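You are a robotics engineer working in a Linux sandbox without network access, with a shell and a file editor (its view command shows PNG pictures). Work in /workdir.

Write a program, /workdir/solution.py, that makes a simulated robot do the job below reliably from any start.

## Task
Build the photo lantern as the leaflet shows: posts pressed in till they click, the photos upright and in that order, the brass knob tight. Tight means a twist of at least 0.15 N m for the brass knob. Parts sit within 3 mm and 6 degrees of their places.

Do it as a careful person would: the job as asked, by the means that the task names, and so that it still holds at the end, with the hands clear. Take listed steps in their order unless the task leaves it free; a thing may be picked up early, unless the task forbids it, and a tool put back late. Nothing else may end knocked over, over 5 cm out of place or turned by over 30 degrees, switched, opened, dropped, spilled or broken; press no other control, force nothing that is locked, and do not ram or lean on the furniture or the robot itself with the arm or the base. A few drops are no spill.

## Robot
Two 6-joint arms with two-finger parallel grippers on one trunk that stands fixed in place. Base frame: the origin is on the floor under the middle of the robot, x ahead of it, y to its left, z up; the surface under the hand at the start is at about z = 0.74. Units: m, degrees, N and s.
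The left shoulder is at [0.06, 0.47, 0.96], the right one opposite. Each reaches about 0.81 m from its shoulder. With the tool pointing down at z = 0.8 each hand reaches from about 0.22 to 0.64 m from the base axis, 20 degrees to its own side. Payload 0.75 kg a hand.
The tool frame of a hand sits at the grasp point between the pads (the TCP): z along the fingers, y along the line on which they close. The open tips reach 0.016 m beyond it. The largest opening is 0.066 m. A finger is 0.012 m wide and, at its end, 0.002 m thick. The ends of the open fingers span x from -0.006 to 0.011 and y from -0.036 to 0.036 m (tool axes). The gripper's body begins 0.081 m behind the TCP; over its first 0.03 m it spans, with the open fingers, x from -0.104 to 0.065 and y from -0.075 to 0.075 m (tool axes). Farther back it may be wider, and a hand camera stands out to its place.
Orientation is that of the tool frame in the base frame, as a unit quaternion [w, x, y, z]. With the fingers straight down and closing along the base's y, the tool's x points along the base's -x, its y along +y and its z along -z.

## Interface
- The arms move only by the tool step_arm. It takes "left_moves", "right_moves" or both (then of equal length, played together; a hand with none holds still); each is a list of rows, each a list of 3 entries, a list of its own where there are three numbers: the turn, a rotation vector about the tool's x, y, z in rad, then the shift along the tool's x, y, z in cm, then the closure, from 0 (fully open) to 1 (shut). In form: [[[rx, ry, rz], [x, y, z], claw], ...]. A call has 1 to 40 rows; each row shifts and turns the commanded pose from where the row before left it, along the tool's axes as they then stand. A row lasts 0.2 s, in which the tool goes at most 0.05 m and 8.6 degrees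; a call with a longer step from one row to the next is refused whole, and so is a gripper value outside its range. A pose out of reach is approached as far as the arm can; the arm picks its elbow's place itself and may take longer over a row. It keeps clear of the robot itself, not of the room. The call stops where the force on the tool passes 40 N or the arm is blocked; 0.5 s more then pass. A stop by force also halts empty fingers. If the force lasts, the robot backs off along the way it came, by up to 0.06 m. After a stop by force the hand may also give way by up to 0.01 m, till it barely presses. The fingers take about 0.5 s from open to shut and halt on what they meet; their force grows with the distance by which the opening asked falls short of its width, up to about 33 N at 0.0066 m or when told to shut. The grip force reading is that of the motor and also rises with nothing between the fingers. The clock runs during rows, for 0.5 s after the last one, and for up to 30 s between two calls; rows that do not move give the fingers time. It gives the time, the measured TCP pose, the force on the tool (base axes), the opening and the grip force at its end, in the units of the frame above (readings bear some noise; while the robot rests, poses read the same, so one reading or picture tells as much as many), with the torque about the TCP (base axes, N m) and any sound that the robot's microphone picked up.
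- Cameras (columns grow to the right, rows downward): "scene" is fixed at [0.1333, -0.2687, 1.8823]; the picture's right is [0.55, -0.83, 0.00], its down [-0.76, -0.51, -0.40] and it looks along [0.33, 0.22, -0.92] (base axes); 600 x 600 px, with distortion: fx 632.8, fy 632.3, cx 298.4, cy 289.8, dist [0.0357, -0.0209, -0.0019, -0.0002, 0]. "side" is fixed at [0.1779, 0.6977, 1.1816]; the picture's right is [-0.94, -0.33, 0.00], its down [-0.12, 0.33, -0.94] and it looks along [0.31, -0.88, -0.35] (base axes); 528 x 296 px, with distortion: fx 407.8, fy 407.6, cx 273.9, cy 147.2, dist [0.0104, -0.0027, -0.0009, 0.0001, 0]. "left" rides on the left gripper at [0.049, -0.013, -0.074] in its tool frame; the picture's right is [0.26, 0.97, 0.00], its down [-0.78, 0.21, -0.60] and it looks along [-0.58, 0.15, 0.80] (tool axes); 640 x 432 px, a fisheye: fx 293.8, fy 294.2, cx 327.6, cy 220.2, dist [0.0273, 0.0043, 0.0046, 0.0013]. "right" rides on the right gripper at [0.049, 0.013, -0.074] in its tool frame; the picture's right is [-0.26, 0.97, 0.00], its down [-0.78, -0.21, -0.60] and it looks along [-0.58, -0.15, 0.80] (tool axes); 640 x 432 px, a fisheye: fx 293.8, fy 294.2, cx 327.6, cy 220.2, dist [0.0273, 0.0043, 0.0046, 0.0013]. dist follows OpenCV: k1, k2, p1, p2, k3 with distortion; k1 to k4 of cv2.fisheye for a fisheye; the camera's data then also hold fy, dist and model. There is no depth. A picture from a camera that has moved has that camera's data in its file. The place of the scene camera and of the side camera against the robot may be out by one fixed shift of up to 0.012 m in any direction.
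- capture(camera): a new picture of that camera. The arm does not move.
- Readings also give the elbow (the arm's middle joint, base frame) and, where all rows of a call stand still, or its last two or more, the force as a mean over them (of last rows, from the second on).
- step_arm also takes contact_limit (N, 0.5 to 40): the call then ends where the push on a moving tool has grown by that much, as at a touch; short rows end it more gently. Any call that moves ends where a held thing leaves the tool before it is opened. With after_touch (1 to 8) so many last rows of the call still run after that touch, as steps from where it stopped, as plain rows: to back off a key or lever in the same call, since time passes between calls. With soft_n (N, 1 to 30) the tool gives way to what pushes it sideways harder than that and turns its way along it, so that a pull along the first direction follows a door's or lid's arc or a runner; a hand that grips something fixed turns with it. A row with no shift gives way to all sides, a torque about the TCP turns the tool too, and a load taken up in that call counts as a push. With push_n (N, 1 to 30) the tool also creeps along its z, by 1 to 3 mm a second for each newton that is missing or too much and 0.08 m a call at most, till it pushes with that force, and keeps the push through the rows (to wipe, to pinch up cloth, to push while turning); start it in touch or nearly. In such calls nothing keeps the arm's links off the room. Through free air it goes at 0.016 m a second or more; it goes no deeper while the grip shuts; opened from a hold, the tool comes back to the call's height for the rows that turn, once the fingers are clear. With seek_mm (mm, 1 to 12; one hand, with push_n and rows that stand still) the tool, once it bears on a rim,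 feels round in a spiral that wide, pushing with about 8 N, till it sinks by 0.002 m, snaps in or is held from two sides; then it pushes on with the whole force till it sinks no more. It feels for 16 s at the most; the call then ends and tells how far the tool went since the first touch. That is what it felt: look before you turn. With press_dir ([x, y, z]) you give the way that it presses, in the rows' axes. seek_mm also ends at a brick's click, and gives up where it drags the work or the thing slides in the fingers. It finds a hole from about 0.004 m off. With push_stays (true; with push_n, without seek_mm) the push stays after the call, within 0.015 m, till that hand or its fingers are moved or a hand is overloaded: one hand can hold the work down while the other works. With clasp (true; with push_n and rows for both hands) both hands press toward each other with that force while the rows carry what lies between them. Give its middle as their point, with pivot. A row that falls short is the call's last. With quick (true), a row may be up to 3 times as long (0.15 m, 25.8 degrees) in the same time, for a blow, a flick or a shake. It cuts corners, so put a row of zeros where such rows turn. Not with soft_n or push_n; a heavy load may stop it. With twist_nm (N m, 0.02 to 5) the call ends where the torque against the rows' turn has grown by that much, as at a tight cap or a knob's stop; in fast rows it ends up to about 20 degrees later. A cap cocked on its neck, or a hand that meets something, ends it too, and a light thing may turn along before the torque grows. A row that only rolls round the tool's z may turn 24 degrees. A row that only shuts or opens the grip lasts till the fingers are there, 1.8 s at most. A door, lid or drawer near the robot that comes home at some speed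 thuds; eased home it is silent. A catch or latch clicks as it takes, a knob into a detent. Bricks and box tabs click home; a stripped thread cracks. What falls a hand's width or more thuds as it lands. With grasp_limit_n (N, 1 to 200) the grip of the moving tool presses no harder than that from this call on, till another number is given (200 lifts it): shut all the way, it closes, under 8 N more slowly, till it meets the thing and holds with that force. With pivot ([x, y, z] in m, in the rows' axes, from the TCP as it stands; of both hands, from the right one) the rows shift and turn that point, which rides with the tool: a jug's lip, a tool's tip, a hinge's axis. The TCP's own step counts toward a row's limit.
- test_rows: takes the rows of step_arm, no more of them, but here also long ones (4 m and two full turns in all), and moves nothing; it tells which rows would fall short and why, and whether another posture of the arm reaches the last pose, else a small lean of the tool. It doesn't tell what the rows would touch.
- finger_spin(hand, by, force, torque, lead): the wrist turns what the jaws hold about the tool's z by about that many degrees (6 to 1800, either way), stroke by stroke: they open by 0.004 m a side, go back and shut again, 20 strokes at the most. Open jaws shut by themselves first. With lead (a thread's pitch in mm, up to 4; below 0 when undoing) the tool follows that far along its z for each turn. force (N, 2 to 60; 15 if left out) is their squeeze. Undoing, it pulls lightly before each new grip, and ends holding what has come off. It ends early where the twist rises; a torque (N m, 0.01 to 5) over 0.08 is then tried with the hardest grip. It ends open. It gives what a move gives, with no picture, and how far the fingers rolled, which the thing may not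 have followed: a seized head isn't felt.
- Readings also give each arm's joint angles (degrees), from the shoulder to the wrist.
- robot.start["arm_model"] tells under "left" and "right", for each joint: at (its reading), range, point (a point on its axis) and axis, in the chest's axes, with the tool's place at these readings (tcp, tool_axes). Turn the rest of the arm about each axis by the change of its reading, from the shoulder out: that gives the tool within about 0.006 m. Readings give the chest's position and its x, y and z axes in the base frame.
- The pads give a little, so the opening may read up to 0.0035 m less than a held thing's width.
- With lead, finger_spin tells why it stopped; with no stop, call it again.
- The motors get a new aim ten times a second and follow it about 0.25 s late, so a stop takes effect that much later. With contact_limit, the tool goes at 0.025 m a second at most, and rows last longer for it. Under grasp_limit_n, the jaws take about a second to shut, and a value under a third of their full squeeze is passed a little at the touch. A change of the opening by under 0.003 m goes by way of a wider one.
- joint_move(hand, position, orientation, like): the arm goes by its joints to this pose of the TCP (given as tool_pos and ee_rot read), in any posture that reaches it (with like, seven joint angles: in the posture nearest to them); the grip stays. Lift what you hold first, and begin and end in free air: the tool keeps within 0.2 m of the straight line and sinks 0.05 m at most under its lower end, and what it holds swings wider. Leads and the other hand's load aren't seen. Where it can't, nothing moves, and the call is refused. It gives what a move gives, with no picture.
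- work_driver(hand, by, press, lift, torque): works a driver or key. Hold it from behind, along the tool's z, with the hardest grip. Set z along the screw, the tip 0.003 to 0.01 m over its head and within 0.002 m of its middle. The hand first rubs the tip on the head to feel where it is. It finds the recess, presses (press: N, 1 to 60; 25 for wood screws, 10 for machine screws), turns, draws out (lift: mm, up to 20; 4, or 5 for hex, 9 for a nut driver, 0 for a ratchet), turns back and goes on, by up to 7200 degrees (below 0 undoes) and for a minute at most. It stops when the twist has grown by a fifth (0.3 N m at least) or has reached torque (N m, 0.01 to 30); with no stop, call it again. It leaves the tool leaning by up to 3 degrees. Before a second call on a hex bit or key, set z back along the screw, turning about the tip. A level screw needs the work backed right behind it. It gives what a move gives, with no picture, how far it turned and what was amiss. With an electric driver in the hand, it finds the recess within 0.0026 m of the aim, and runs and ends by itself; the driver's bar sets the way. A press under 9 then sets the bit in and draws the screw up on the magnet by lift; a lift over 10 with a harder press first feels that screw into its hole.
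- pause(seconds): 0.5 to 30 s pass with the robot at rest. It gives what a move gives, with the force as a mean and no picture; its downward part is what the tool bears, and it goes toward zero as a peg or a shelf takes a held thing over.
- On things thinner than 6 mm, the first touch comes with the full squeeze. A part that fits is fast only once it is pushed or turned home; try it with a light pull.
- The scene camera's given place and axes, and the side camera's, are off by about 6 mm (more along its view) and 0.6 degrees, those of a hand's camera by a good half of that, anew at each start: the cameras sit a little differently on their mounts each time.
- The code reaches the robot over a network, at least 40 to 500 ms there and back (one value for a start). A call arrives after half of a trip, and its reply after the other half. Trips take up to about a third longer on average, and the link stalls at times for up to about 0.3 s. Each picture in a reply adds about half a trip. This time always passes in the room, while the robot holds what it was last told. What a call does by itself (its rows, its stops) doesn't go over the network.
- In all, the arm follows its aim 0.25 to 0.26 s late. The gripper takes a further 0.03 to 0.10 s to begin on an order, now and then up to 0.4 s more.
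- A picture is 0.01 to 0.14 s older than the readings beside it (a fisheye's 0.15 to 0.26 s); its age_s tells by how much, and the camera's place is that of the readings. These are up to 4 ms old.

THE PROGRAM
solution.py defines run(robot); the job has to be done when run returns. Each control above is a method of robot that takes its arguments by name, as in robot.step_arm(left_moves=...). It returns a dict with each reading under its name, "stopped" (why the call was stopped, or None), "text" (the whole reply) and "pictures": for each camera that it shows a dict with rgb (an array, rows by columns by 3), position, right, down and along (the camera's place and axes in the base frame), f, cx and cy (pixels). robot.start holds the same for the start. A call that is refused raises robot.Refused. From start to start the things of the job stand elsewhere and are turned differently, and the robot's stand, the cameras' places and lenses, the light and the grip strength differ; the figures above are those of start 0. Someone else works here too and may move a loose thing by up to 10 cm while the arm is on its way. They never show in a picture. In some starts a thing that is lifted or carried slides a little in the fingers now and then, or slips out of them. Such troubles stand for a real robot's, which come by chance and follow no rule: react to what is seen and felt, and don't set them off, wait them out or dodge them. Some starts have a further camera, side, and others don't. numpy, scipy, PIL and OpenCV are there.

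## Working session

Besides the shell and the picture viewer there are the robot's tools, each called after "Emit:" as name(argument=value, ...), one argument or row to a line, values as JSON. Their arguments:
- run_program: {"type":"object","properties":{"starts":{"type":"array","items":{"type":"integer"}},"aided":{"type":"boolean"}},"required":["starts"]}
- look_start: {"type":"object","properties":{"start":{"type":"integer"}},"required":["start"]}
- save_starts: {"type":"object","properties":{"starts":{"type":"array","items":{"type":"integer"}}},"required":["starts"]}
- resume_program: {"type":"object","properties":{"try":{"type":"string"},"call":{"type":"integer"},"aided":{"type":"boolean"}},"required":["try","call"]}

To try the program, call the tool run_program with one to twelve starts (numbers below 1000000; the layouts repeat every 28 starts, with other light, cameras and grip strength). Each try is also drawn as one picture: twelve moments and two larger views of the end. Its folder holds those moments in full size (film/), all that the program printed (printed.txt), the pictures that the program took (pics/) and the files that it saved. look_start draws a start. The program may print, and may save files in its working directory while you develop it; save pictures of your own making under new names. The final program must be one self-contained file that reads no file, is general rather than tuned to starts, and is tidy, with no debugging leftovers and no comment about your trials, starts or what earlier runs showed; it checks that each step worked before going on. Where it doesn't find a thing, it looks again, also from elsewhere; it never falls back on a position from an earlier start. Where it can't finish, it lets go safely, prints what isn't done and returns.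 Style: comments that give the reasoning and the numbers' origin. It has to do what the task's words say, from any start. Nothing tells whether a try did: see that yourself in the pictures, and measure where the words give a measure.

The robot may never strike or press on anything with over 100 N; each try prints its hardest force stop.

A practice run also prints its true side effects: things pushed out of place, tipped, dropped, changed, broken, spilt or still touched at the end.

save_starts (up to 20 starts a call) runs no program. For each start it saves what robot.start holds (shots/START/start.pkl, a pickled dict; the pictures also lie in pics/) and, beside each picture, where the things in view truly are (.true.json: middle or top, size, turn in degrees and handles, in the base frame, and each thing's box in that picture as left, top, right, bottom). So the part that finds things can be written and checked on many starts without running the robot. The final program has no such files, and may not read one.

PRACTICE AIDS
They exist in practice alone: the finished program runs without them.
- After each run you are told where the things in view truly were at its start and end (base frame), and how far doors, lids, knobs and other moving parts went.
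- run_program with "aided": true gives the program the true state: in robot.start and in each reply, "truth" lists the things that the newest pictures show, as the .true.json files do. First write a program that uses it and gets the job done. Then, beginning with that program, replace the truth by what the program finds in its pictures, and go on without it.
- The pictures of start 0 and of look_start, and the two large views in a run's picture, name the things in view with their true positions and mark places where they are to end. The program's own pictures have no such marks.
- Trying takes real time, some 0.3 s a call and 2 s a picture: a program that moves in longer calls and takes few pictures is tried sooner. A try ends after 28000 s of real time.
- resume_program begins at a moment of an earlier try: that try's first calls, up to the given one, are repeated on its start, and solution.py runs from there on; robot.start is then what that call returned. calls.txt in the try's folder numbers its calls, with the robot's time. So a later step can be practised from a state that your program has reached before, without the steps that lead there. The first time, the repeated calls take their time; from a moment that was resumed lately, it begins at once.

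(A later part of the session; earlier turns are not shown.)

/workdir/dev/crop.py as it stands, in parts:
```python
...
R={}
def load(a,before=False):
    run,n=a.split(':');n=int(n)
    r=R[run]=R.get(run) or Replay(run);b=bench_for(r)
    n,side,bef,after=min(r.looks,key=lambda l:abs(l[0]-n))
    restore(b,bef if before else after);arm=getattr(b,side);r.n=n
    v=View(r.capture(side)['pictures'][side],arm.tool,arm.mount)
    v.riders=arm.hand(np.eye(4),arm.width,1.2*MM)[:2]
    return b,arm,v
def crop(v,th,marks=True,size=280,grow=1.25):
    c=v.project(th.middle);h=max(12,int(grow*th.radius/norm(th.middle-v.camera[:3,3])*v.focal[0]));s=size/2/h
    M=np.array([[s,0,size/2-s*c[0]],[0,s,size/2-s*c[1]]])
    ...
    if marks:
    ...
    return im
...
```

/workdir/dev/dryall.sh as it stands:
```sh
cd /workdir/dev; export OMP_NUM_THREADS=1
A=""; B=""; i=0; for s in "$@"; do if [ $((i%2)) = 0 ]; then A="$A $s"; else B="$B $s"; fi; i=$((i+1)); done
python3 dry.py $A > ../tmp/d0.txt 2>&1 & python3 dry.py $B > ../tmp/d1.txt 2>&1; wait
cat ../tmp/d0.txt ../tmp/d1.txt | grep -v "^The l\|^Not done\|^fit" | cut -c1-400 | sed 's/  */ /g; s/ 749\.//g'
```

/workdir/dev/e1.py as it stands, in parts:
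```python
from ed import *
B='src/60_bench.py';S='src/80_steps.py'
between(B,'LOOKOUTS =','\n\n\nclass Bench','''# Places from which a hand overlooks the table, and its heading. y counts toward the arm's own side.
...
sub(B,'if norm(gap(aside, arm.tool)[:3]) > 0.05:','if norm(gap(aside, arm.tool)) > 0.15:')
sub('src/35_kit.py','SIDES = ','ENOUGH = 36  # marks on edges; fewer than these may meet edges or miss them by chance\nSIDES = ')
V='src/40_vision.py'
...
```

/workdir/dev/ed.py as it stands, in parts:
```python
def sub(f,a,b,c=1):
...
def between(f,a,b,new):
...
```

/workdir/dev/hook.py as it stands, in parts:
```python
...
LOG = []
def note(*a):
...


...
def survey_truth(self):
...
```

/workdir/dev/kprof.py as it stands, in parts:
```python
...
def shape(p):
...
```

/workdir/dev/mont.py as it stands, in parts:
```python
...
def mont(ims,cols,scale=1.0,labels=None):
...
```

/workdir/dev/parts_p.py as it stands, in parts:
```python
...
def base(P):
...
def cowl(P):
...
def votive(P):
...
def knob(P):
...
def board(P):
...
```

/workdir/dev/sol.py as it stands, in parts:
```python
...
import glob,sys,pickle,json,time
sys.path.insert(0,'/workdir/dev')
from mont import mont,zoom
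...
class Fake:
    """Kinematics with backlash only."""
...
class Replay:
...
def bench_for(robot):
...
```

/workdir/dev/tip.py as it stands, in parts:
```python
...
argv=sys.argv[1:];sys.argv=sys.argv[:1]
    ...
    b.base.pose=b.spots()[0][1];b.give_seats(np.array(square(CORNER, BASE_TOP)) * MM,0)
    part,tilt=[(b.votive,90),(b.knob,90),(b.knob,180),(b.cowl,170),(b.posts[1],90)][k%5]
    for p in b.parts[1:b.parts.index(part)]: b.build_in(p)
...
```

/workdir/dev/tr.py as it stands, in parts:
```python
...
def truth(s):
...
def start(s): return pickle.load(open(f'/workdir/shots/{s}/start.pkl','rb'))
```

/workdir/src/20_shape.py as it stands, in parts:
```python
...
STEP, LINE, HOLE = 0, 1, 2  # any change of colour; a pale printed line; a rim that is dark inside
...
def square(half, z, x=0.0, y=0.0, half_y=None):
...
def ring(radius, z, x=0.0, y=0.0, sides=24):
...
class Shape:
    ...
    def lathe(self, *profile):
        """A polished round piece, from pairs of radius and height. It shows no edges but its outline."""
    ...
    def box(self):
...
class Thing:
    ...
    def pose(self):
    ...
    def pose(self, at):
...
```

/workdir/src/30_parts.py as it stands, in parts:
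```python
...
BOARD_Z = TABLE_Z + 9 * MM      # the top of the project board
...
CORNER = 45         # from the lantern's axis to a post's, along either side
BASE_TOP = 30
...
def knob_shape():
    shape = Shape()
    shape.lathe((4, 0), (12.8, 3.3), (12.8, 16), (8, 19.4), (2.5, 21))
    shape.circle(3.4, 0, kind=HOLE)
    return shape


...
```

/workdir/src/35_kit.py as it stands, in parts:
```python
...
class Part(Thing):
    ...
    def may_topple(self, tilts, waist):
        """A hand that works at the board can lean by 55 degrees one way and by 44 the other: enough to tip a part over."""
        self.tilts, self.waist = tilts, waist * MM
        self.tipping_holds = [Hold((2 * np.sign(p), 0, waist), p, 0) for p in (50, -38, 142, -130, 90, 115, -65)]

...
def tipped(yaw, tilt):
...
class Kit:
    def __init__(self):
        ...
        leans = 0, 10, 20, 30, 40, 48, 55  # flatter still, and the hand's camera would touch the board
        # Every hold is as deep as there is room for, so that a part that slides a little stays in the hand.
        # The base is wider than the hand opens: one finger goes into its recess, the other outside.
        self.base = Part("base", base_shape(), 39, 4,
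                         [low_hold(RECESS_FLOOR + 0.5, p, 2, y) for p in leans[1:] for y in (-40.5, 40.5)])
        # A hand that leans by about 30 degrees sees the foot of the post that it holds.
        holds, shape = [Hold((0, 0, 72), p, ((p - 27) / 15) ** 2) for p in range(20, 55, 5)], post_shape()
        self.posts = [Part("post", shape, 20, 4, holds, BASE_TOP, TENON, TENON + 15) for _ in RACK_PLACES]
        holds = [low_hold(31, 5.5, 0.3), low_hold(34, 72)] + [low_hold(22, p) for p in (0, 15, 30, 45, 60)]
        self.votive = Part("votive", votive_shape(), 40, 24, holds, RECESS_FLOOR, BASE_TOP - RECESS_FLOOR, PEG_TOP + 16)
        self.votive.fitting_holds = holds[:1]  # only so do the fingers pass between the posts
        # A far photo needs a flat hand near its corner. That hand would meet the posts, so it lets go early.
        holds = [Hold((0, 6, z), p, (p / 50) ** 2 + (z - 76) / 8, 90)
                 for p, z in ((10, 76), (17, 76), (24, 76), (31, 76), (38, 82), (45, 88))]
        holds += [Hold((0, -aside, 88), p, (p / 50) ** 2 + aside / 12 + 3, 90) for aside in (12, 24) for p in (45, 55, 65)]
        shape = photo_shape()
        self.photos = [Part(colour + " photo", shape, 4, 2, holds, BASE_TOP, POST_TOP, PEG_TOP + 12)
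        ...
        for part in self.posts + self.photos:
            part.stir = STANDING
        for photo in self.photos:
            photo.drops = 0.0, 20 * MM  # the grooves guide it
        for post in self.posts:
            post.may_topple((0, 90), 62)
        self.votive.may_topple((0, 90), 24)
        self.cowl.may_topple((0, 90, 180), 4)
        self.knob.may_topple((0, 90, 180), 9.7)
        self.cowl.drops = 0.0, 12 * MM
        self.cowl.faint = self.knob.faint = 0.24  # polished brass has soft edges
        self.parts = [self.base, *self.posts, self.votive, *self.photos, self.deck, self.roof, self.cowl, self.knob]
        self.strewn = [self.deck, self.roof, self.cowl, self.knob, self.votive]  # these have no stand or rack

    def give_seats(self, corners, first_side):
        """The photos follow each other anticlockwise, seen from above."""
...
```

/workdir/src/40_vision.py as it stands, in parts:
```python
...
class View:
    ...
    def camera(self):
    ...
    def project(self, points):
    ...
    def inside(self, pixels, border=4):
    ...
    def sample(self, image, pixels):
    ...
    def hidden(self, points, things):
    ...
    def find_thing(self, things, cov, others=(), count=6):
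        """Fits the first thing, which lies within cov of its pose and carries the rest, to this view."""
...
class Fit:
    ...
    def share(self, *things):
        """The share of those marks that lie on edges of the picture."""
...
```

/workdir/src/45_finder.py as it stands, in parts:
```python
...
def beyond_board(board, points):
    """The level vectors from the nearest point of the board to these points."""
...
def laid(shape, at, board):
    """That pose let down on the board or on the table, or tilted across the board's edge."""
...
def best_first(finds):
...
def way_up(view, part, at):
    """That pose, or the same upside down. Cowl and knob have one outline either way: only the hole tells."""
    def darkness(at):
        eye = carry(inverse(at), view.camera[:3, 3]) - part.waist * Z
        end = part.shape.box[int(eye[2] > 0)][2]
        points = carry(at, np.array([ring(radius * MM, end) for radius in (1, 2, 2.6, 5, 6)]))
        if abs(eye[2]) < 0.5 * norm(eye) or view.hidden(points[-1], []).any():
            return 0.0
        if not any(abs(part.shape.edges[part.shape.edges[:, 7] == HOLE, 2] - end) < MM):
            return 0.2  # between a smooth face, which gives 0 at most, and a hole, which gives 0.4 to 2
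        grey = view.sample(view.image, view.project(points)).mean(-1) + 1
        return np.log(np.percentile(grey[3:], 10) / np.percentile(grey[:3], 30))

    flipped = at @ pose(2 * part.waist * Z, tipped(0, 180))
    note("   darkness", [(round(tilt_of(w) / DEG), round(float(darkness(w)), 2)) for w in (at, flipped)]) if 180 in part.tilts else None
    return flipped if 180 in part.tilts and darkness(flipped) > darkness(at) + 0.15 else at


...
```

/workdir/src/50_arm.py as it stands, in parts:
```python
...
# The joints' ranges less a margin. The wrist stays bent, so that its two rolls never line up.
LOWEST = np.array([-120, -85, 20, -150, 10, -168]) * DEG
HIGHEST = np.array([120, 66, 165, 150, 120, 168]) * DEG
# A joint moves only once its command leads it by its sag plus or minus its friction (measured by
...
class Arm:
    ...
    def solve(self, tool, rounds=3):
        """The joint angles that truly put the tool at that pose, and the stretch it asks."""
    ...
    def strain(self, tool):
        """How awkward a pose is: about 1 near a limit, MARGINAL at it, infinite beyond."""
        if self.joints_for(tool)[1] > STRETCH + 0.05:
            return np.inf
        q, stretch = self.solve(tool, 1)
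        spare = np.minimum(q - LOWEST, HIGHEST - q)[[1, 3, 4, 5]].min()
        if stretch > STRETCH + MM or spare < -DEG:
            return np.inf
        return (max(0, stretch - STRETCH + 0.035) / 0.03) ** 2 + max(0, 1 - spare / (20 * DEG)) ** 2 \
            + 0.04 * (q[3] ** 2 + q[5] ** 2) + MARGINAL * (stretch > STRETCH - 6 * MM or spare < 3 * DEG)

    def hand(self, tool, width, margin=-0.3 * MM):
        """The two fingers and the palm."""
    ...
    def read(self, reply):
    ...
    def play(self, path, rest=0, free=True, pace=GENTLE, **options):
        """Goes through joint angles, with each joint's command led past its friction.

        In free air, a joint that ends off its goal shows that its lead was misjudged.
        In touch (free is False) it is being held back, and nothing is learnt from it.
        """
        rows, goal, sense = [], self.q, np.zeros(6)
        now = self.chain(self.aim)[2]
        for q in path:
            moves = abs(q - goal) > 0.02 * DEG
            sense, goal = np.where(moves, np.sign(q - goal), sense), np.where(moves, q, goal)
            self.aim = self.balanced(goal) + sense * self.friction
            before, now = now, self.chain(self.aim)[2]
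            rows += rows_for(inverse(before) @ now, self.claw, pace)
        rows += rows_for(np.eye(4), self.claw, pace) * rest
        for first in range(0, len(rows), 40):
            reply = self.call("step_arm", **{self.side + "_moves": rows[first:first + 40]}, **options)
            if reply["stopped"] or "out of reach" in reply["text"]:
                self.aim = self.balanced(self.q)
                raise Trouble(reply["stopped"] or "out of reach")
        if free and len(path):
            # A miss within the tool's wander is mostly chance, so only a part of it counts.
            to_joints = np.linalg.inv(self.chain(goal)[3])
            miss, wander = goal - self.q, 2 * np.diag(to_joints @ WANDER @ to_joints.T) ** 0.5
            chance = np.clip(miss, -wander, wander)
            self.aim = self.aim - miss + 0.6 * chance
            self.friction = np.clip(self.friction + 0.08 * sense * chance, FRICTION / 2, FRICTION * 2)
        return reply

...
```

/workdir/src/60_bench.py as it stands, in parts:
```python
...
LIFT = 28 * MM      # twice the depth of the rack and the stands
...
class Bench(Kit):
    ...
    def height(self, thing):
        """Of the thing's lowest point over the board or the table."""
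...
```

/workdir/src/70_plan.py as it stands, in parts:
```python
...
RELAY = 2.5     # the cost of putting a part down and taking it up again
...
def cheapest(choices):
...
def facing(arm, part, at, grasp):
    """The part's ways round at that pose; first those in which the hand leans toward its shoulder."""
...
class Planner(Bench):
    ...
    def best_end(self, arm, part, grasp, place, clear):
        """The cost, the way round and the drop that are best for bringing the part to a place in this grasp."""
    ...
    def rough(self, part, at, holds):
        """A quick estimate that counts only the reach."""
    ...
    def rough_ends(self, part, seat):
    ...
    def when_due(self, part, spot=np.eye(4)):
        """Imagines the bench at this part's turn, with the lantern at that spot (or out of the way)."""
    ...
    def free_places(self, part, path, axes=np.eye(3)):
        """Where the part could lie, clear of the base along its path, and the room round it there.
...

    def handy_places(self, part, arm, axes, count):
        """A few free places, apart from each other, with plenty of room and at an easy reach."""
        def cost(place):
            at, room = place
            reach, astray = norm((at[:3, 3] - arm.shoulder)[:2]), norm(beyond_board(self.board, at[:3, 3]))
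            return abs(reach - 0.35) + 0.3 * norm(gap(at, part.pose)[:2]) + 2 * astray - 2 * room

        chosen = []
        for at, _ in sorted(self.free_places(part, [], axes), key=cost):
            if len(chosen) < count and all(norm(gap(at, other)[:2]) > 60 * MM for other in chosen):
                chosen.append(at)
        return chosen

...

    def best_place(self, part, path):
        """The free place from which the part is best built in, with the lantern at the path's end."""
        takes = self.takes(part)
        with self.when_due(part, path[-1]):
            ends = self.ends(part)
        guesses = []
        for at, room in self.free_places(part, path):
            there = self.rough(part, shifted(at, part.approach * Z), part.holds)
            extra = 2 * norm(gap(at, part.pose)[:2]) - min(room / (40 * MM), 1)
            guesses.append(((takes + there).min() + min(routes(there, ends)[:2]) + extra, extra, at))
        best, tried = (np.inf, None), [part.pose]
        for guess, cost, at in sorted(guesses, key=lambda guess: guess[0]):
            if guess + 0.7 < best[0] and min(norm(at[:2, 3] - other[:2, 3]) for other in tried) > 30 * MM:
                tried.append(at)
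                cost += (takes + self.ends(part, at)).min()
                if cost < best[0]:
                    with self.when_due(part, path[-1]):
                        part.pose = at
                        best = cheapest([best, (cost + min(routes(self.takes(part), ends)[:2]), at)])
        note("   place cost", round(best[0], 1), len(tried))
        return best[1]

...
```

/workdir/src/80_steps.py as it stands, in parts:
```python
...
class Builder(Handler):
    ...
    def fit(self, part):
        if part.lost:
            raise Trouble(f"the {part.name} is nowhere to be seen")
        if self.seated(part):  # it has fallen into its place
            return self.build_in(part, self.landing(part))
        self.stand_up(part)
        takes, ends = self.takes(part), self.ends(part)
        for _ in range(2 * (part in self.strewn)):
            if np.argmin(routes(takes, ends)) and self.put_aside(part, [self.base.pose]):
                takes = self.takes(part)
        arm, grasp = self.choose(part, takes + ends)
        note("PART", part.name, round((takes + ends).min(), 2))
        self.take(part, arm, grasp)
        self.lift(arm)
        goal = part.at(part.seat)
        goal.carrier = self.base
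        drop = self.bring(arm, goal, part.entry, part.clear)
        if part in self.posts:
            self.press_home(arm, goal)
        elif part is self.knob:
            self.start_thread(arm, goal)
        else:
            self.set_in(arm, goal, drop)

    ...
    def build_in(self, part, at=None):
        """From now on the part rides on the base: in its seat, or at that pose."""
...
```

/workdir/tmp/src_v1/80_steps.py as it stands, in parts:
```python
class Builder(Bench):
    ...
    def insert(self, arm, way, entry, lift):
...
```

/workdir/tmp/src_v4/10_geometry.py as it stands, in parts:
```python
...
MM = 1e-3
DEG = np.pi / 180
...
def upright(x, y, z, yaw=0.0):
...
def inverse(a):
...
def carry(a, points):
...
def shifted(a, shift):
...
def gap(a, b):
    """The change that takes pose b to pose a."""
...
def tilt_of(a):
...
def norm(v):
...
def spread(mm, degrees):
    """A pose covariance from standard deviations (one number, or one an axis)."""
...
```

```bash
cd /workdir/dev && export OMP_NUM_THREADS=1 && cp -r ../src ../tmp/src_v5 && cat > /tmp/e.py <<'E'
import sys; sys.path.insert(0,'/workdir/dev')
from ed import *
sub('src/30_parts.py','shape.lathe((4, 0), (12.8, 3.3), (12.8, 16), (8, 19.4), (2.5, 21))','shape.lathe((9.6, 0), (12.9, 2.9), (12.6, 15.4), (8, 19.3), (3, 20.9))')
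sub('src/35_kit.py','self.knob.may_topple((0, 90, 180), 9.7)\n        self.cowl.drops = 0.0, 12 * MM','self.knob.may_topple((0, 94, 143, 180), 9.2)\n        self.cowl.drops = self.knob.drops = 0.0, 12 * MM')
sub('src/35_kit.py','for p in (50, -38, 142, -130, 90, 115, -65)]','for p in (50, -38, 142, 137, -130, 90, 115, -65)]')
sub('src/50_arm.py','LOWEST = np.array([-120, -85, 20, -150, 10, -168]) * DEG\nHIGHEST = np.array([120, 66, 165, 150, 120, 168]) * DEG','LOWEST = np.array([-120, -85, 0, -150, 10, -168]) * DEG\nHIGHEST = np.array([120, 66, 158, 150, 120, 168]) * DEG')
sub('src/50_arm.py','HIGHEST - q)[[1, 3, 4, 5]].min()','HIGHEST - q).min()')
sub('src/50_arm.py','''        for q in path:
            moves =''','''        for q in path:
            q = np.clip(q, LOWEST - 3 * DEG, HIGHEST + 3 * DEG)
            moves =''')
E
python3 /tmp/e.py; cat > wu.py <<'E'
from crop import *
def dark(view,part,at,offs,inner=(1,2,2.6),outer=(5,6),pi=30,po=10):
    eye = carry(inverse(at), view.camera[:3, 3]) - part.waist * Z
    end = part.shape.box[int(eye[2] > 0)][2]
    if abs(eye[2]) < 0.5 * norm(eye): return None
    out=[]
    for x,y,_ in offs:
        points = carry(at, np.array([ring(radius * MM, end, x*MM,y*MM) for radius in inner+outer]))
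        if x==y==0 and view.hidden(points[-1], []).any(): return None
        grey = view.sample(view.image, view.project(points)).mean(-1) + 1
        out.append(np.log(np.percentile(grey[len(inner):], po) / np.percentile(grey[:len(inner)], pi)))
    return max(out)
ims=[];lab=[]
for s in (4,7,16,20,12,25):
    run='024_start%d'%s;r=R[run]=Replay(run)
    for n,side,bef,aft in r.looks:
        t=[x for x in r.calls[n+1][3].get('truth',[]) if 'knob' in x['name']]
        if not t or not .745<t[0]['centre'][2]<.764 or any(a['load'] is not None for a in aft['arms']): continue
        t=t[0];A=aft['arms'][side=='left']
        if norm((A['tool']@A['mount'])[:3,3]-t['centre'])>.25: continue
        b,arm,v=load('%s:%d'%(run,n));k=b.knob;k.fallen=True;tilt=t.get('tilt') or 0
        if not v.inside(v.project(np.array(t['centre'])),30):continue
        best=[]
        for yaw in range(0,360,20) if tilt else [0]:
            p=k.at(laid(k.shape,pose(t['centre'],tipped(yaw,tilt))@pose(-.0105*Z),b.board))
            f=v.find_thing([p],spread((6,6,.3),(1,1,7)),[],2);best.append((f.share(),p))
        sh,p=best_first(best)[0]
        if sh<.3: continue
        fl=p.pose@pose(2*k.waist*Z,tipped(0,180))
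        at=p.pose if carry(inverse(p.pose),v.camera[:3,3])[2]<0 else fl
        d0=dark(v,k,at,[(0,0,0)])
        if d0 is None: continue
        d1=dark(v,k,at,[(0,0,0)]+ring(1.2,0,sides=6)+ring(2.4,0,sides=12))
        ims.append((d1,crop(v,p,False,size=130),'%.1f %.1f'%(d0,d1)))
    R.clear()
ims.sort(key=lambda x:x[0]);print(len(ims),[i[2] for i in ims]);ims=[i for i in ims if i[0]>.0][:70]
cv2.imwrite('/workdir/tmp/a.png',mont([i[1] for i in ims],10,1,[i[2] for i in ims]))
E
time python3 wu.py; python3 -c "
import pickle;s=pickle.load(open('../shots/0/start.pkl','rb'));print(s['arm_model']['left']['range'])"
```

```text
56 ['-0.6 -0.4', '-0.6 -0.3', '-0.6 -0.3', '-0.6 -0.3', '-0.3 -0.2', '-0.3 -0.2', '-0.5 -0.2', '-0.3 -0.2', '-0.3 -0.2', '-0.2 -0.2', '-0.3 -0.2', '-0.2 -0.1', '-0.2 -0.1', '-0.4 -0.1', '-0.1 -0.1', '-0.5 -0.1', '-0.3 -0.1', '-0.1 -0.0', '-0.0 0.0', '-0.3 0.0', '-0.0 0.1', '-0.9 0.5', '-0.7 0.7', '-1.1 0.7', '-0.8 0.8', '-0.7 0.8', '0.8 0.9', '-0.8 1.0', '-1.0 1.0', '0.9 1.0', '1.0 1.0', '1.0 1.0', '-0.9 1.1', '1.1 1.2', '1.1 1.2', '1.1 1.2', '1.0 1.2', '-0.6 1.2', '-0.3 1.2', '1.1 1.3', '1.2 1.3', '0.8 1.3', '1.3 1.3', '1.2 1.3', '1.3 1.3', '1.3 1.3', '1.3 1.4', '1.0 1.4', '1.5 1.5', '1.1 1.5', '1.2 1.5', '1.3 1.6', '1.3 1.7', '1.7 1.7', '1.5 1.7', '1.8 1.8']
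[[-175.0, 175.0], [-104.0, 70.0], [0.0, 0.0], [2.0, 178.0], [-175.0, 175.0], [-105.0, 126.0], [-175.0, 175.0]]
real	3m3.072s
user	3m2.540s
sys	0m0.279s
```

View /workdir/tmp/a.png

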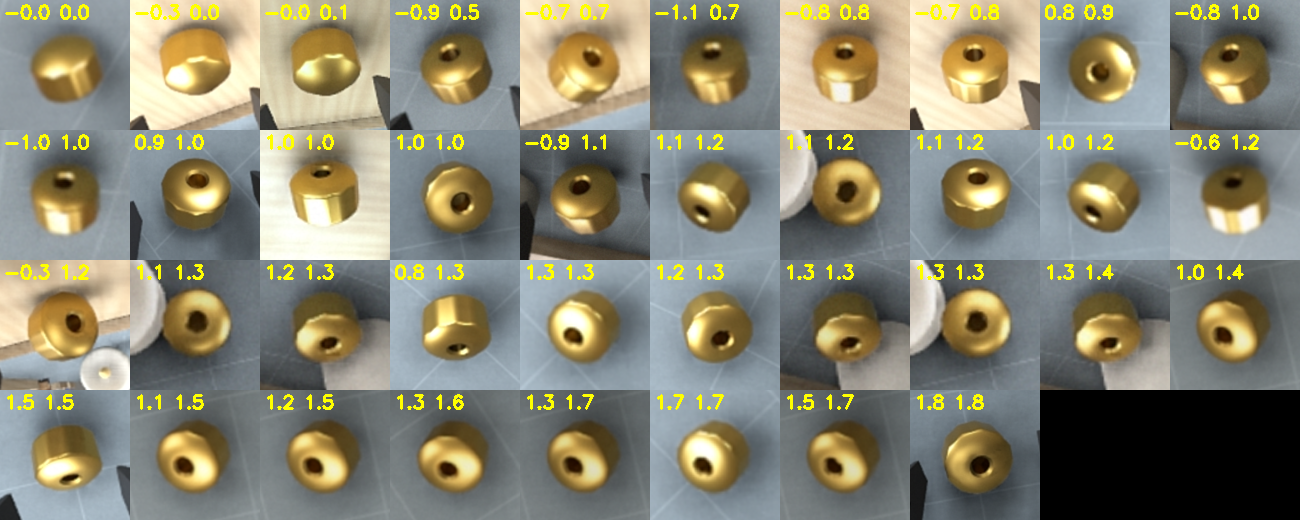

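```bash
cd /workdir/dev && export OMP_NUM_THREADS=1 && cat > /tmp/e.py <<'E'
import sys; sys.path.insert(0,'/workdir/dev')
from ed import *
between('src/45_finder.py','        points = carry(at, np.array([ring(radius * MM, end)','    flipped = at','''        rings = np.array([ring(radius * MM, end) for radius in (1, 2, 2.6, 5, 6)])  # three in the hole, two round it
        if abs(eye[2]) < 0.5 * norm(eye) or view.hidden(carry(at, rings[-1]), []).any():
            return 0.0
        if not any(abs(part.shape.edges[part.shape.edges[:, 7] == HOLE, 2] - end) < MM):
            return 0.3  # between a smooth face, which gives 0.1 at most, and a hole, which gives 0.5 to 2
        asides = np.array([(0, 0, 0), *ring(1.2, 0, sides=6), *ring(2.4, 0, sides=12)]) * MM
        greys = [view.sample(view.image, view.project(carry(at, rings + aside))).mean(-1) + 1 for aside in asides]
        return max(np.log(np.percentile(grey[3:], 10) / np.percentile(grey[:3], 30)) for grey in greys)

''')
between('src/70_plan.py','    def handy_places','    def best_place','''    def handy_places(self, part, arm, axes, reaches):
        """Free places with plenty of room, apart from each other, at about these distances from the shoulder."""
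        places, chosen = list(self.free_places(part, [], axes)), []
        for reach in reaches:
            costs = [(abs(norm((at[:3, 3] - arm.shoulder)[:2]) - reach) + 0.3 * norm(gap(at, part.pose)[:2])
                      + 2 * norm(beyond_board(self.board, at[:3, 3])) - 2 * room, at)
                     for at, room in places if all(norm(gap(at, other)[:2]) > 60 * MM for other in chosen)]
            chosen += [cheapest(costs)[1]] if costs else []
        return chosen

    def best_tipping(self, part):
        """Where to put a toppled part next: upright, or else on its side in a way from which it can be stood up."""
        takes, best = self.takes(part), (np.inf, None)
        for i, arm in enumerate(self.arms):
            def ends_at(at):
                return np.array([self.best_end(arm, part, hold.tool, at, LIFT)[0] for hold in part.holds])

            if takes[i].min() < best[0]:
                stands = self.handy_places(part, arm, np.eye(3), (0.35, 0.35, 0.45, 0.3, 0.5)) if part in self.strewn else [part.source]
                ends = [ends_at(at) for at in stands]
                best = cheapest([best, *(((takes[i] + end).min(), at) for end, at in zip(ends, stands))])
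                for yaw in range(0, 360, 45):
                    if stands and takes[i].min() + 2 * RELAY < best[0]:
                        # The cowl would roll on its side. From a tilt of under 79 degrees it tips upright by itself.
                        for at in self.handy_places(part, arm, tipped(yaw, 70 if part is self.cowl else 90), (0.33, 0.5)):
                            there = ends_at(at)
                            onward = 0 if part is self.cowl else (there + ends).min()
                            best = cheapest([best, ((takes[i] + there).min() + onward + RELAY, at)])
        note("   tipping cost", round(best[0], 1))
        return best[1]

''')
sub('dev/tip.py','part,tilt=[(b.votive,90),(b.knob,90),(b.knob,180),(b.cowl,170),(b.posts[1],90)][k%5]',"part,tilt=[(b.votive,90),(b.knob,94),(b.knob,143),(b.cowl,180),(b.posts[1],90)][int(argv[2]) if argv[2:] else k%5]")
E
python3 /tmp/e.py; (timeout 550 python3 tip.py 1 8 3 > ../tmp/t1.txt 2>&1 &  timeout 550 python3 tip.py 2 8 2 > ../tmp/t2.txt 2>&1; wait); cat ../tmp/t1.txt ../tmp/t2.txt
```

```text
13 cowl 180 [ 485. -200.] 270 room 7 ok 11s ['4.3', '137)', '1.5', '50)']
14 cowl 180 [ 490. -116.] 261 room 5 ok 11s ['4.4', '137)', '1.5', '50)']
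8 cowl 180 [461.  40.] 224 room 3 ok 17s ['4.9', '142)', '0.1', '38)']
15 cowl 180 [307. 178.] 69 room 4 ok 11s ['4.6', '137)', '1.8', '50)']
15 cowl 180 [323. 169.] 131 room 3 ok 21s ['4.8', '137)', '2.8', '90)', '1.8', '50)']
22 cowl 180 [ 532. -297.] 279 room 5 ok 10s ['4.4', '137)', '1.5', '50)']
4 cowl 180 [526.  42.] 182 room 6 ok 21s ['4.9', '142)', '0.1', '38)']
22 cowl 180 [408. -65.] 54 room 3 ok 11s ['4.7', '137)', '1.5', '50)']
23 knob 143 [ 636. -180.] 202 room 24 ok 10s ['4.7', '115)', '0.3', '50)']
7 knob 143 [ 468. -358.] 228 room 55 ok 10s ['3.0', '115)', '0.3', '50)']
26 knob 143 [ 436. -116.] 184 room 15 ok 21s ['5.1', '137)', '0.3', '50)']
27 knob 143 [343. -61.] 318 room 9 ok 10s ['3.0', '115)', '0.3', '50)']
14 knob 143 [503. -15.] 323 room 22 ok 10s ['3.4', '115)', '0.3', '50)']
19 knob 143 [ 277. -142.] 2 room 10 ok 12s ['4.4', '115)', '1.1', '50)']
24 knob 143 [ 423. -155.] 103 room 12 ok 19s ['5.9', '142)', '2.9', '90)', '0.3', '50)']
4 knob 143 [ 436. -130.] 241 room 9 ok 10s ['3.0', '115)', '0.3', '50)']
```

```bash
cd /workdir && timeout 570 bash dev/dryall.sh 18 19 21 22 23 25 26 27 0 1 2 3 5 6
```

```text
18 t 153 cpu 25 TAKES {'whi': 2.3, 'vot': 12.7} | SPOT 23.04 (([366., -24.]), -14, []) | place cost inf 3 | TROUBLE 73 fit the votive no hand can bring the votive there
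21 t 676 cpu 53 SPOT 11.59 (([359., -24.]), -14, ['roof', 'knob']) | MOVE roof [340. 29.] [570. 416. 740.] 0 0 | MOVE knob [ 426. -100.] [ 484. -208.] 0 0 | close up 9.4 ('right', ([240., 10., 982.]), 0)
23 t 683 cpu 61 SPOT 9.27 (([320., -24.]), -14, ['votive']) | MOVE votive [324. -78.] [ 320. -160.] 0 0 | close up 8.1 ('right', ([ 319., -125., 1038.]), 0) | MOVE knob [ 671. -230. 740.] [ 569. -410. 740.] 0 0
26 t 649 cpu 57 SPOT 7.12 (([320., -24.]), -7, []) | close up 8.1 ('right', ([ 313., -124., 1037.]), 0) | MOVE knob [ 669. -252. 740.] [ 569. -410. 740.] 0 0
0 t 655 cpu 48 TAKES {'whi': 2.3} | SPOT 9.12 (([366., -48.]), -14, []) | PART white photo 3.48 | close up 9.4 ('right', ([247., -14., 983.]), 0) | MOVE knob [ 390. -153.] [ 494. -210.] 0 0
2 t 669 cpu 56 SPOT 11.3 (([356., -24.]), -14, ['cowl', 'votive']) | MOVE cowl [387. -37.] [ 329. -339.] 0 0 | MOVE votive [300. -82.] [ 331. -189.] 0 0
5 t 677 cpu 46 TAKES {'whi': 2.4} | SPOT 10.0 (([368., -24.]), -14, ['roof']) | MOVE roof [475. -98.] [ 546. -486. 740.] 0 0 | PART white photo 3.08 | close up 9.4 ('right', ([249., 11., 982.]), 0)
19 t 641 cpu 71 SPOT 8.39 (([320., -24.]), -14, ['deck', 'cowl']) | MOVE deck [339. 140.] [321. 171.] 0 0 | MOVE cowl [276. -30.] [325. 421. 740.] 0 0 | close up 8.2 ('right', ([ 319., -124., 1037.]), 0) | place cost 5.3 4 | MOVE knob [ 268. -113.] [518. 18.] 0 0 | travel right 0.27 0.1 -0.014 26 [0.01 0.02] | TROUBLE 278 fit the knob no free way
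22 t 642 cpu 75 TAKES {'whi': 2.3} | SPOT 15.06 (([366., 48.]), 0, ['roof']) | MOVE roof [ 335. -111.] [ 444. -460. 740.] 0 0 | MOVE knob [ 442. -193.] [ 344. -160.] 0 0 | MOVE knob [ 345. -160.] [ 320. -110.] 0 0 | TROUBLE 286 fit the knob no hand can bring the knob there
25 t 686 cpu 66 SPOT 7.64 (([320., 24.]), -14, ['cowl', 'knob']) | MOVE cowl [343. 77.] [544. 465. 740.] 0 0 | MOVE knob [283. -10.] [269. 190.] 0 0 | close up 8.5 ('right', ([195., -0., 982.]), 0) | close up 8.2 ('right', ([ 318., -77., 1037.]), 0)
27 t 714 cpu 71 TAKES {'cow': 11.9} | SPOT 24.81 (([362., 48.]), 7, ['votive']) | MOVE votive [417. 56.] [408. 411. 740.] 0 0 | PART cowl 12.32 | MOVE knob [ 527. -112.] [ 343. -166.] 0 0 | MOVE knob [ 343. -165.] [312. 209.] 0 0 | travel left 0.27 0.1 -0.0048 37 [0.01 0.03]
1 t 676 cpu 48 SPOT 8.27 (([354., -12.]), -14, ['roof']) | MOVE roof [342. -56.] [ 365. -412. 740.] 0 0
3 t 656 cpu 46 TAKES {'whi': 2.3} | SPOT 9.63 (([366., -24.]), -14, ['knob']) | MOVE knob [313. -81.] [ 320. -185.] 0 0 | close up 9.4 ('right', ([248., 10., 982.]), 0)
6 t 648 cpu 53 SPOT 7.35 (([320., 24.]), -7, []) | close up 8.1 ('right', ([ 313., -75., 1037.]), 0) | MOVE knob [562. 8.] [269. 190.] 0 0
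```

```bash
cd /workdir && sed -i 's/HIGHEST = np.array(\[120, 66, 158/HIGHEST = np.array([120, 66, 188/' src/50_arm.py && timeout 570 bash dev/dryall.sh 18 19 22 27; sed -i 's/HIGHEST = np.array(\[120, 66, 188/HIGHEST = np.array([120, 66, 158/' src/50_arm.py; cd dev; python3 dry.py 18 -v | grep -v "settled\|sink\|travel\|width" | tail -8;  python3 dry.py 22 -v | grep -v "settled\|sink\|travel\|width" | tail -12
```

```text
18 t 153 cpu 22 TAKES {'whi': 2.3, 'vot': 12.7} | SPOT 23.04 (([366., -24.]), -14, []) | place cost inf 3 | TROUBLE 73 fit the votive no hand can bring the votive there
22 t 642 cpu 70 TAKES {'whi': 2.3} | SPOT 15.06 (([366., 48.]), 0, ['roof']) | MOVE roof [ 335. -111.] [ 444. -460. 740.] 0 0 | MOVE knob [ 442. -193.] [ 344. -160.] 0 0 | MOVE knob [ 345. -160.] [ 320. -110.] 0 0 | TROUBLE 286 fit the knob no hand can bring the knob there
19 t 647 cpu 66 SPOT 8.39 (([320., -24.]), -14, ['deck', 'cowl']) | MOVE deck [339. 140.] [321. 171.] 0 0 | MOVE cowl [276. -30.] [ 284. -478. 740.] 0 0 | close up 8.2 ('right', ([ 319., -124., 1037.]), 0) | place cost 5.3 4 | MOVE knob [ 268. -113.] [518. 18.] 0 0 | travel right 0.27 0.1 -0.014 26 [0.01 0.02] | TROUBLE 278 fit the knob no free way
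27 t 714 cpu 70 TAKES {'cow': 11.9} | SPOT 24.81 (([362., 48.]), 7, ['votive']) | MOVE votive [417. 56.] [408. 411. 740.] 0 0 | PART cowl 12.32 | MOVE knob [ 527. -112.] [ 343. -166.] 0 0 | MOVE knob [ 343. -165.] [312. 209.] 0 0 | travel left 0.27 0.1 -0.0048 37 [0.01 0.03]
BRING post 0.03 0.0
PART post 0.04
TAKE post ('right', 25) 57
BRING post 0.02 0.0
TROUBLE 73 fit the votive no hand can bring the votive there
fit the votive: no hand can bring the votive there
Not done: fit the votive, fit the green photo, fit the blue photo, fit the orange photo, fit the white photo, fit the deck, fit the roof, fit the cowl, fit the knob, tighten the knob
18 t 153 cpu 24 TAKES {'whi': 2.3, 'vot': 12.7} | SPOT 23.04 (([366., -24.]), -14, []) |    place cost inf 3 | TROUBLE 73 fit the votive no hand can bring the votive there
   place cost 4.2 11
MOVE knob [ 442. -193.  749.] [ 344. -160.  749.] 0 0
TAKE knob ('right', 0) 262
BRING knob 0.0 0.0
   place cost 4.8 12
MOVE knob [ 345. -160.  749.] [ 320. -110.  749.] 0 0
TAKE knob ('right', 0) 274
BRING knob 0.04 0.0
TROUBLE 286 fit the knob no hand can bring the knob there
fit the knob: no hand can bring the knob there
Not done: fit the knob, tighten the knob
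22 t 642 cpu 70 TAKES {'whi': 2.3} | SPOT 15.06 (([366.,  48.]), 0, ['roof']) | MOVE roof [ 335. -111.  749.] [ 444. -460.  740.] 0 0 | MOVE knob [ 442. -193.  749.] [ 344. -160.  749.] 0 0 | MOVE knob [ 345. -160.  749.] [ 320. -110.  749.] 0 0 | TROUBLE 286 fit the knob no hand can bring the knob there
```

```bash
cd /workdir/dev && export OMP_NUM_THREADS=1 && cat > /tmp/a.py <<'E'
import sys; sys.argv=sys.argv[:1]; sys.path.insert(0,'.')
exec(open('dry.py').read())
r=Fake(18);b=bench_for(r);survey_truth(b)
for p in b.parts: print(p.name,(p.pose[:3,3]*1000).round(),[round(norm((p.pose[:3,3]-a.shoulder)[:2]),3) for a in b.arms])
print(b.takes(b.votive))
with b.when_due(b.votive): print(b.takes(b.votive))
for a in b.arms:
  for h in b.votive.holds:
    g=facing(a,b.votive,b.votive.pose,h.tool)[0]@h.tool;t=b.votive.pose@g
    q,s=a.solve(t);print(a.side,round(180-tilt_of(h.tool)/DEG),(q/DEG).round(),round(s,3),[round(b.height(x),4) for x in a.hand(t,.062)],b.room(a,t,.062,(b.votive,),.015))
E
python3 /tmp/a.py; ls ../runs | grep start18; grep -n "TAKES\|votive" ../runs/*start18/log.txt | head
```

```text
base [407. -28. 749.] [np.float64(0.562), np.float64(0.607)]
post [ 604. -160.  763.] [np.float64(0.627), np.float64(0.833)]
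post [ 604. -220.  763.] [np.float64(0.599), np.float64(0.879)]
post [ 604. -280.  763.] [np.float64(0.577), np.float64(0.927)]
post [ 604. -340.  763.] [np.float64(0.56), np.float64(0.976)]
votive [624.  21. 749.] [np.float64(0.748), np.float64(0.721)]
green photo [495. 115. 749.] [np.float64(0.729), np.float64(0.561)]
blue photo [610. 240. 749.] [np.float64(0.898), np.float64(0.596)]
orange photo [495. 240. 749.] [np.float64(0.833), np.float64(0.492)]
white photo [610. 115. 749.] [np.float64(0.803), np.float64(0.655)]
deck [359. 133. 749.] [np.float64(0.673), np.float64(0.451)]
roof [ 359. -293.  749.] [np.float64(0.348), np.float64(0.82)]
cowl [ 712. -364.  740.] [np.float64(0.661), np.float64(1.059)]
knob [ 476. -359.  749.] [np.float64(0.431), np.float64(0.928)]
[[inf inf inf inf inf inf inf]
 [inf inf inf inf inf inf inf]]
[[  inf 12.74   inf   inf   inf   inf   inf]
 [  inf   inf   inf   inf   inf   inf   inf]]
right 5 [41. 70. 22.  0. 82. -4.] 0.732 [np.float64(0.031), np.float64(0.031), np.float64(0.1075)] 0.0016527817292973507
right 72 [  40.   66.   59.  162.   17. -165.] 0.554 [np.float64(0.034), np.float64(0.034), np.float64(0.0089)] 0.015
right 0 [41. 71. 22.  0. 86. -4.] 0.752 [np.float64(0.022), np.float64(0.022), np.float64(0.104)] -0.007709064539681662
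right 15 [41. 71. 22.  1. 71. -5.] 0.696 [np.float64(0.022), np.float64(0.022), np.float64(0.0875)] 0.004650239058010819
right 30 [40. 73. 22.  3. 55. -6.] 0.644 [np.float64(0.022), np.float64(0.022), np.float64(0.0665)] 0.015
right 45 [40. 73. 28.  6. 34. -9.] 0.599 [np.float64(0.022), np.float64(0.022), np.float64(0.0425)] 0.015
right 60 [ 40.  66.  52.  64.   5. -67.] 0.568 [np.float64(0.022), np.float64(0.022), np.float64(0.0171)] 0.015
left 5 [-38.  70.  22.  -1.  82.   7.] 0.706 [np.float64(0.031), np.float64(0.031), np.float64(0.1075)] 0.007762535546664902
left 72 [ -36.   61.   70. -158.   24.  163.] 0.529 [np.float64(0.034), np.float64(0.034), np.float64(0.0089)] -0.004454708739373023
left 0 [-39.  71.  22.   0.  86.   6.] 0.726 [np.float64(0.022), np.float64(0.022), np.float64(0.104)] 0.003941727405285103
left 15 [-38.  71.  22.  -2.  71.   7.] 0.67 [np.float64(0.022), np.float64(0.022), np.float64(0.0875)] -0.004333740393470644
left 30 [-37.  73.  22.  -5.  55.   9.] 0.618 [np.float64(0.022), np.float64(0.022), np.float64(0.0665)] -0.0035064761805734396
left 45 [-37.  63.  49. -14.  24.  19.] 0.573 [np.float64(0.022), np.float64(0.022), np.float64(0.0425)] -0.0018152062904603552
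left 60 [ -36.   60.   64. -119.    9.  123.] 0.543 [np.float64(0.022), np.float64(0.022), np.float64(0.0171)] -0.004537109149967036
023_start18grep: ../runs/*start18/log.txt: No such file or directory
```

Emit:
look_start(
  start=18,
)

```text
t: 0.0
left_tool_pos: [0.4193, 0.7645, 0.999]
left_ee_rot: [-0.004, 0.0, 1.0, -0.004]
left_contact_force: [0.5, 0.0, 0.7]
left_torque: [0.0, -0.02, -0.01]
left_width: 0.0659
left_grasp_force: 0.1
left_joint angles: [-39.4, 21.9, 0.0, 71.4, 0.1, 87.3, -39.4]
left_elbow: [0.1891, 0.576, 1.2159]
right_tool_pos: [0.3092, -0.7315, 0.9594]
right_ee_rot: [-0.013, 0.0, 1.0, 0.012]
right_contact_force: [-0.2, -0.7, 0.2]
right_torque: [-0.03, -0.01, -0.03]
right_width: 0.0659
right_grasp_force: 0.1
right_joint angles: [-46.3, 4.6, 0.0, 103.8, -0.2, 73.6, -46.3]
right_elbow: [0.118, -0.5301, 1.2542]
chest position: [-0.0002, 0.0001, 0.96]
chest axes: [[1.0, 0.0, 0.0], [0.0, 1.0, 0.0], [0.0, 0.0, 1.0]]
pictures: runs/025_start18/pics/000_scene.png, runs/025_start18/pics/000_right.png, runs/025_start18/pics/000_left.png, runs/025_start18/pics/000_side.png
```

View /workdir/runs/025_start18/pics/000_scene.png

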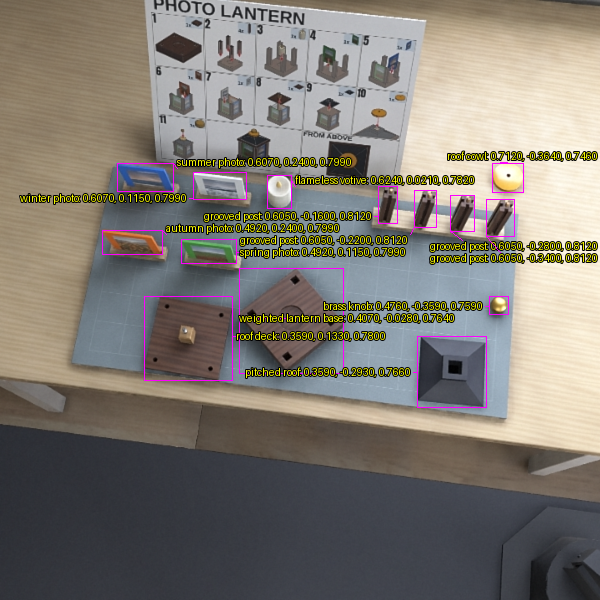

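```bash
cd /workdir && ls shots | sort -n | tr '\n' ' '; cat dev/tr.py; cat runs/023_start18/printed.txt; tail -3 runs/023_start18/calls.txt | cut -c1-200; cd dev; python3 - <<'E'
import tr,os
for n in sorted(map(int,os.listdir('../shots'))):
    if n%28 in(18,27,22,19):
        th,p=tr.truth(n);print(n,{k:v['centre'][:2] for k,v in th.items() if any(w in k for w in('votive','cowl','knob','base'))})
E
```

```text
0 1 2 3 4 5 6 7 8 9 10 11 12 13 14 15 16 17 18 19 20 21 22 23 24 25 26 27 28 29 30 31 32 33 34 35 36 37 38 39 import json,glob,pickle
def truth(s):
    th={}
    posts=set()
    for f in glob.glob(f'/workdir/shots/{s}/pics/*.true.json'):
        for t in json.load(open(f))['things']:
            if t['name']=='grooved post': posts.add((*t['centre'],t['yaw']))
            else: th[t['name']]=t
    return th,sorted(posts)
def start(s): return pickle.load(open(f'/workdir/shots/{s}/start.pkl','rb'))
12 35.1 s pause
13 35.2 s capture
14 68.9 s step_arm
18 {'weighted lantern base': [0.407, -0.028], 'flameless votive': [0.624, 0.021], 'roof cowl': [0.712, -0.364], 'brass knob': [0.476, -0.359]}
19 {'weighted lantern base': [0.51, 0.0], 'flameless votive': [0.326, -0.264], 'roof cowl': [0.276, -0.03], 'brass knob': [0.268, -0.113]}
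22 {'weighted lantern base': [0.56, -0.042], 'flameless votive': [0.539, 0.156], 'roof cowl': [0.638, -0.434], 'brass knob': [0.442, -0.193]}
27 {'weighted lantern base': [0.373, -0.078], 'flameless votive': [0.417, 0.056], 'roof cowl': [0.612, -0.008], 'brass knob': [0.527, -0.112]}
```

```bash
cd /workdir/dev && export OMP_NUM_THREADS=1 && cat > /tmp/e.py <<'E'
import sys; sys.path.insert(0,'/workdir/dev')
from ed import *
sub('src/50_arm.py','[120, 66, 158','[120, 68.5, 158')
sub('src/50_arm.py','LOWEST - 3 * DEG, HIGHEST + 3 * DEG','LOWEST - 1.5 * DEG, HIGHEST + 1.5 * DEG')
sub('src/35_kit.py','(0, 15, 30, 45, 60)]','(0, 15, 30, 45, 52, 60)]')
sub('src/80_steps.py','range(2 * (part in self.strewn))','range(3 * (part in self.strewn))')
E
python3 /tmp/e.py; (python3 dry.py 18 -v | grep -v "settled\|sink\|width" | grep -A8 "SPOT" > ../tmp/t1.txt & python3 dry.py 19 -v | grep -v "settled\|sink\|width" | tail -22 > ../tmp/t2.txt; wait); cut -c1-200 ../tmp/t1.txt ../tmp/t2.txt
```

```text
SPOT 22.0 (array([366., -24.]), -14, [])
TAKE base ('right', 10) 0
   travel right None 0 0.0 31 [0.03 0.03]
   slid [0.16 0.58 1.85] [ 0.16 -0.09  0.02] [0 0 0]
PART post 0.09
TAKE post ('right', 25) 9
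   travel right None 0 0.0 14 [0.03 0.01]
BRING post 0.02 0.0
   travel right 0.04 0 0.0 17 [0.01 0.01]
--
18 t 651 cpu 39 TAKES {'whi': 2.1, 'vot': 12.0} | SPOT 22.0 (([366., -24.]), -14, []) |    place cost 13.0 2 | MOVE votive [624.  21. 749.] [ 494. -135.  749.] 0 0 | close up 9.4 ('right', ([247.,  10
TAKE cowl ('left', 10) 252
   travel right None 0 0.0 29 [0.02 0.03]
   travel left None 0 0.0 18 [0.03 0.03]
BRING cowl 0.35 0.0
   travel left 0 0 0.0 12 [0.02 0.03]
   travel left 0 0 0.0 15 [0.03 0.01]
SEATED [0. 0. 0.] 0.0
SEATED [0. 0. 0.] 0.0
   place cost 5.0 4
MOVE knob [ 268. -113.  749.] [493.  18. 749.] 0 0
TAKE knob ('right', 40) 272
   travel left None 0 0.0 31 [0.03 0.03]
   travel right None 0 0.0 25 [0.03 0.02]
BRING knob 0.18 0.0
   travel right 0.27 0.1 -0.0137 30 [0.01 0.02]
TROUBLE 278 fit the knob no free way
fit the knob: no free way
BRING knob 0.48 0.0
   travel right None 0 0.0 2 [0.01 0.01]
   travel right None 0 0.0 26 [0.01 0.03]
Not done: fit the knob, tighten the knob
19 t 637 cpu 65 SPOT 8.39 (([320., -24.]), -14, ['deck', 'cowl']) | MOVE deck [339. 140. 749.] [321. 171. 749.] 0 0 | MOVE cowl [276. -30. 749.] [325. 421. 740.] 0 0 | close up 8.2 ('right', ([ 318., 
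```

```bash
cd /workdir/dev && export OMP_NUM_THREADS=1 && cat > /tmp/a.py <<'E'
import sys; sys.argv=sys.argv[:1]; sys.path.insert(0,'.')
exec(open('dry.py').read())
r=Fake(19);b=bench_for(r);survey_truth(b)
print([a.shoulder for a in b.arms], b.board.pose[:3,3])
b.base.pose=upright(.32,-.024,BOARD_Z,-14*DEG);b.give_seats(np.array(square(CORNER, BASE_TOP)) * MM,0)
for p in b.parts[1:-1]: b.build_in(p)
k=b.knob
print(b.takes(k));print(b.ends(k))
for xy in ((.493,.018),(.4,-.2),(.45,-.3)):
    at=upright(*xy,BOARD_Z);print(xy,b.rough(k,shifted(at,.033*Z),k.holds),b.ends(k,at))
print(b.best_place(k,[b.base.pose]),LOG[-1])
for y in (-.036,-.024,-.02,-.012,0):
  for x in (.31,.32,.325,.33):
    b.base.pose=upright(x,y,BOARD_Z,-14*DEG);print(x,y,b.ends(k)[:,0],b.rough_ends(k,b.base.pose@k.seat)[:,0])
E
python3 /tmp/a.py; python3 dry.py 19 -v | grep "slid"
```

```text
[array([ 0.06, -0.47,  0.96]), array([0.06, 0.47, 0.96])] [0.42 0.02 0.75]
[[  inf   inf   inf 12.65  1.13  1.12  1.29]
 [  inf   inf   inf   inf   inf   inf   inf]]
[[ 0.92   inf   inf   inf   inf   inf   inf]
 [12.36   inf   inf   inf   inf   inf   inf]]
(0.493, 0.018) [[ inf  inf 0.61 0.04 0.36  inf  inf]
 [ inf 1.3  0.04 0.   0.71  inf  inf]] [[ inf  inf 2.09 0.29 0.19 0.25 0.37]
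 [ inf 2.58 0.26 0.1  0.12 0.62 0.75]]
(0.4, -0.2) [[ 0.    0.    0.18   inf   inf   inf   inf]
 [  inf   inf   inf   inf   inf   inf 10.92]] [[0.   0.   0.1  0.18 0.24 0.26 0.28]
 [ inf  inf  inf  inf  inf  inf  inf]]
(0.45, -0.3) [[0.   0.   0.23  inf  inf  inf  inf]
 [ inf  inf  inf  inf  inf  inf  inf]] [[0.   0.   0.11 0.19 0.24 0.26 0.29]
 [ inf  inf  inf  inf  inf  inf  inf]]
[[ 1.    0.02  0.    0.49]
 [-0.02  1.    0.    0.02]
 [ 0.    0.    1.    0.75]
 [ 0.    0.    0.    1.  ]]    place cost 5.0 4
0.31 -0.036 [0.92  inf] [ 0. inf]
0.32 -0.036 [0.92  inf] [ 0. inf]
0.325 -0.036 [0.92  inf] [ 0. inf]
0.33 -0.036 [0.92  inf] [ 0. inf]
0.31 -0.024 [0.92 2.03] [ 0. inf]
0.32 -0.024 [ 0.92 12.36] [0.01  inf]
0.325 -0.024 [ 0.93 12.56] [0.03  inf]
0.33 -0.024 [ 0.95 13.2 ] [0.07  inf]
0.31 -0.02 [0.92 1.83] [ 0.   11.37]
0.32 -0.02 [0.93 2.1 ] [0.04  inf]
0.325 -0.02 [ 0.96 12.27] [0.08  inf]
0.33 -0.02 [ 0.99 12.46] [0.13  inf]
0.31 -0.012 [0.95 1.5 ] [0.07 0.84]
0.32 -0.012 [1.03 1.7 ] [ 0.17 11.17]
0.325 -0.012 [1.08 1.83] [ 0.24 11.37]
0.33 -0.012 [1.14 1.96] [0.32  inf]
0.31 0 [1.16 1.15] [0.35 0.34]
0.32 0 [1.29 1.29] [0.54 0.54]
0.325 0 [1.38 1.37] [0.66 0.65]
0.33 0 [1.47 1.46] [0.8  0.79]
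   slid [0.21 0.47 1.72] [ 0.15 -0.08 -0.  ] [0 0 0]
```

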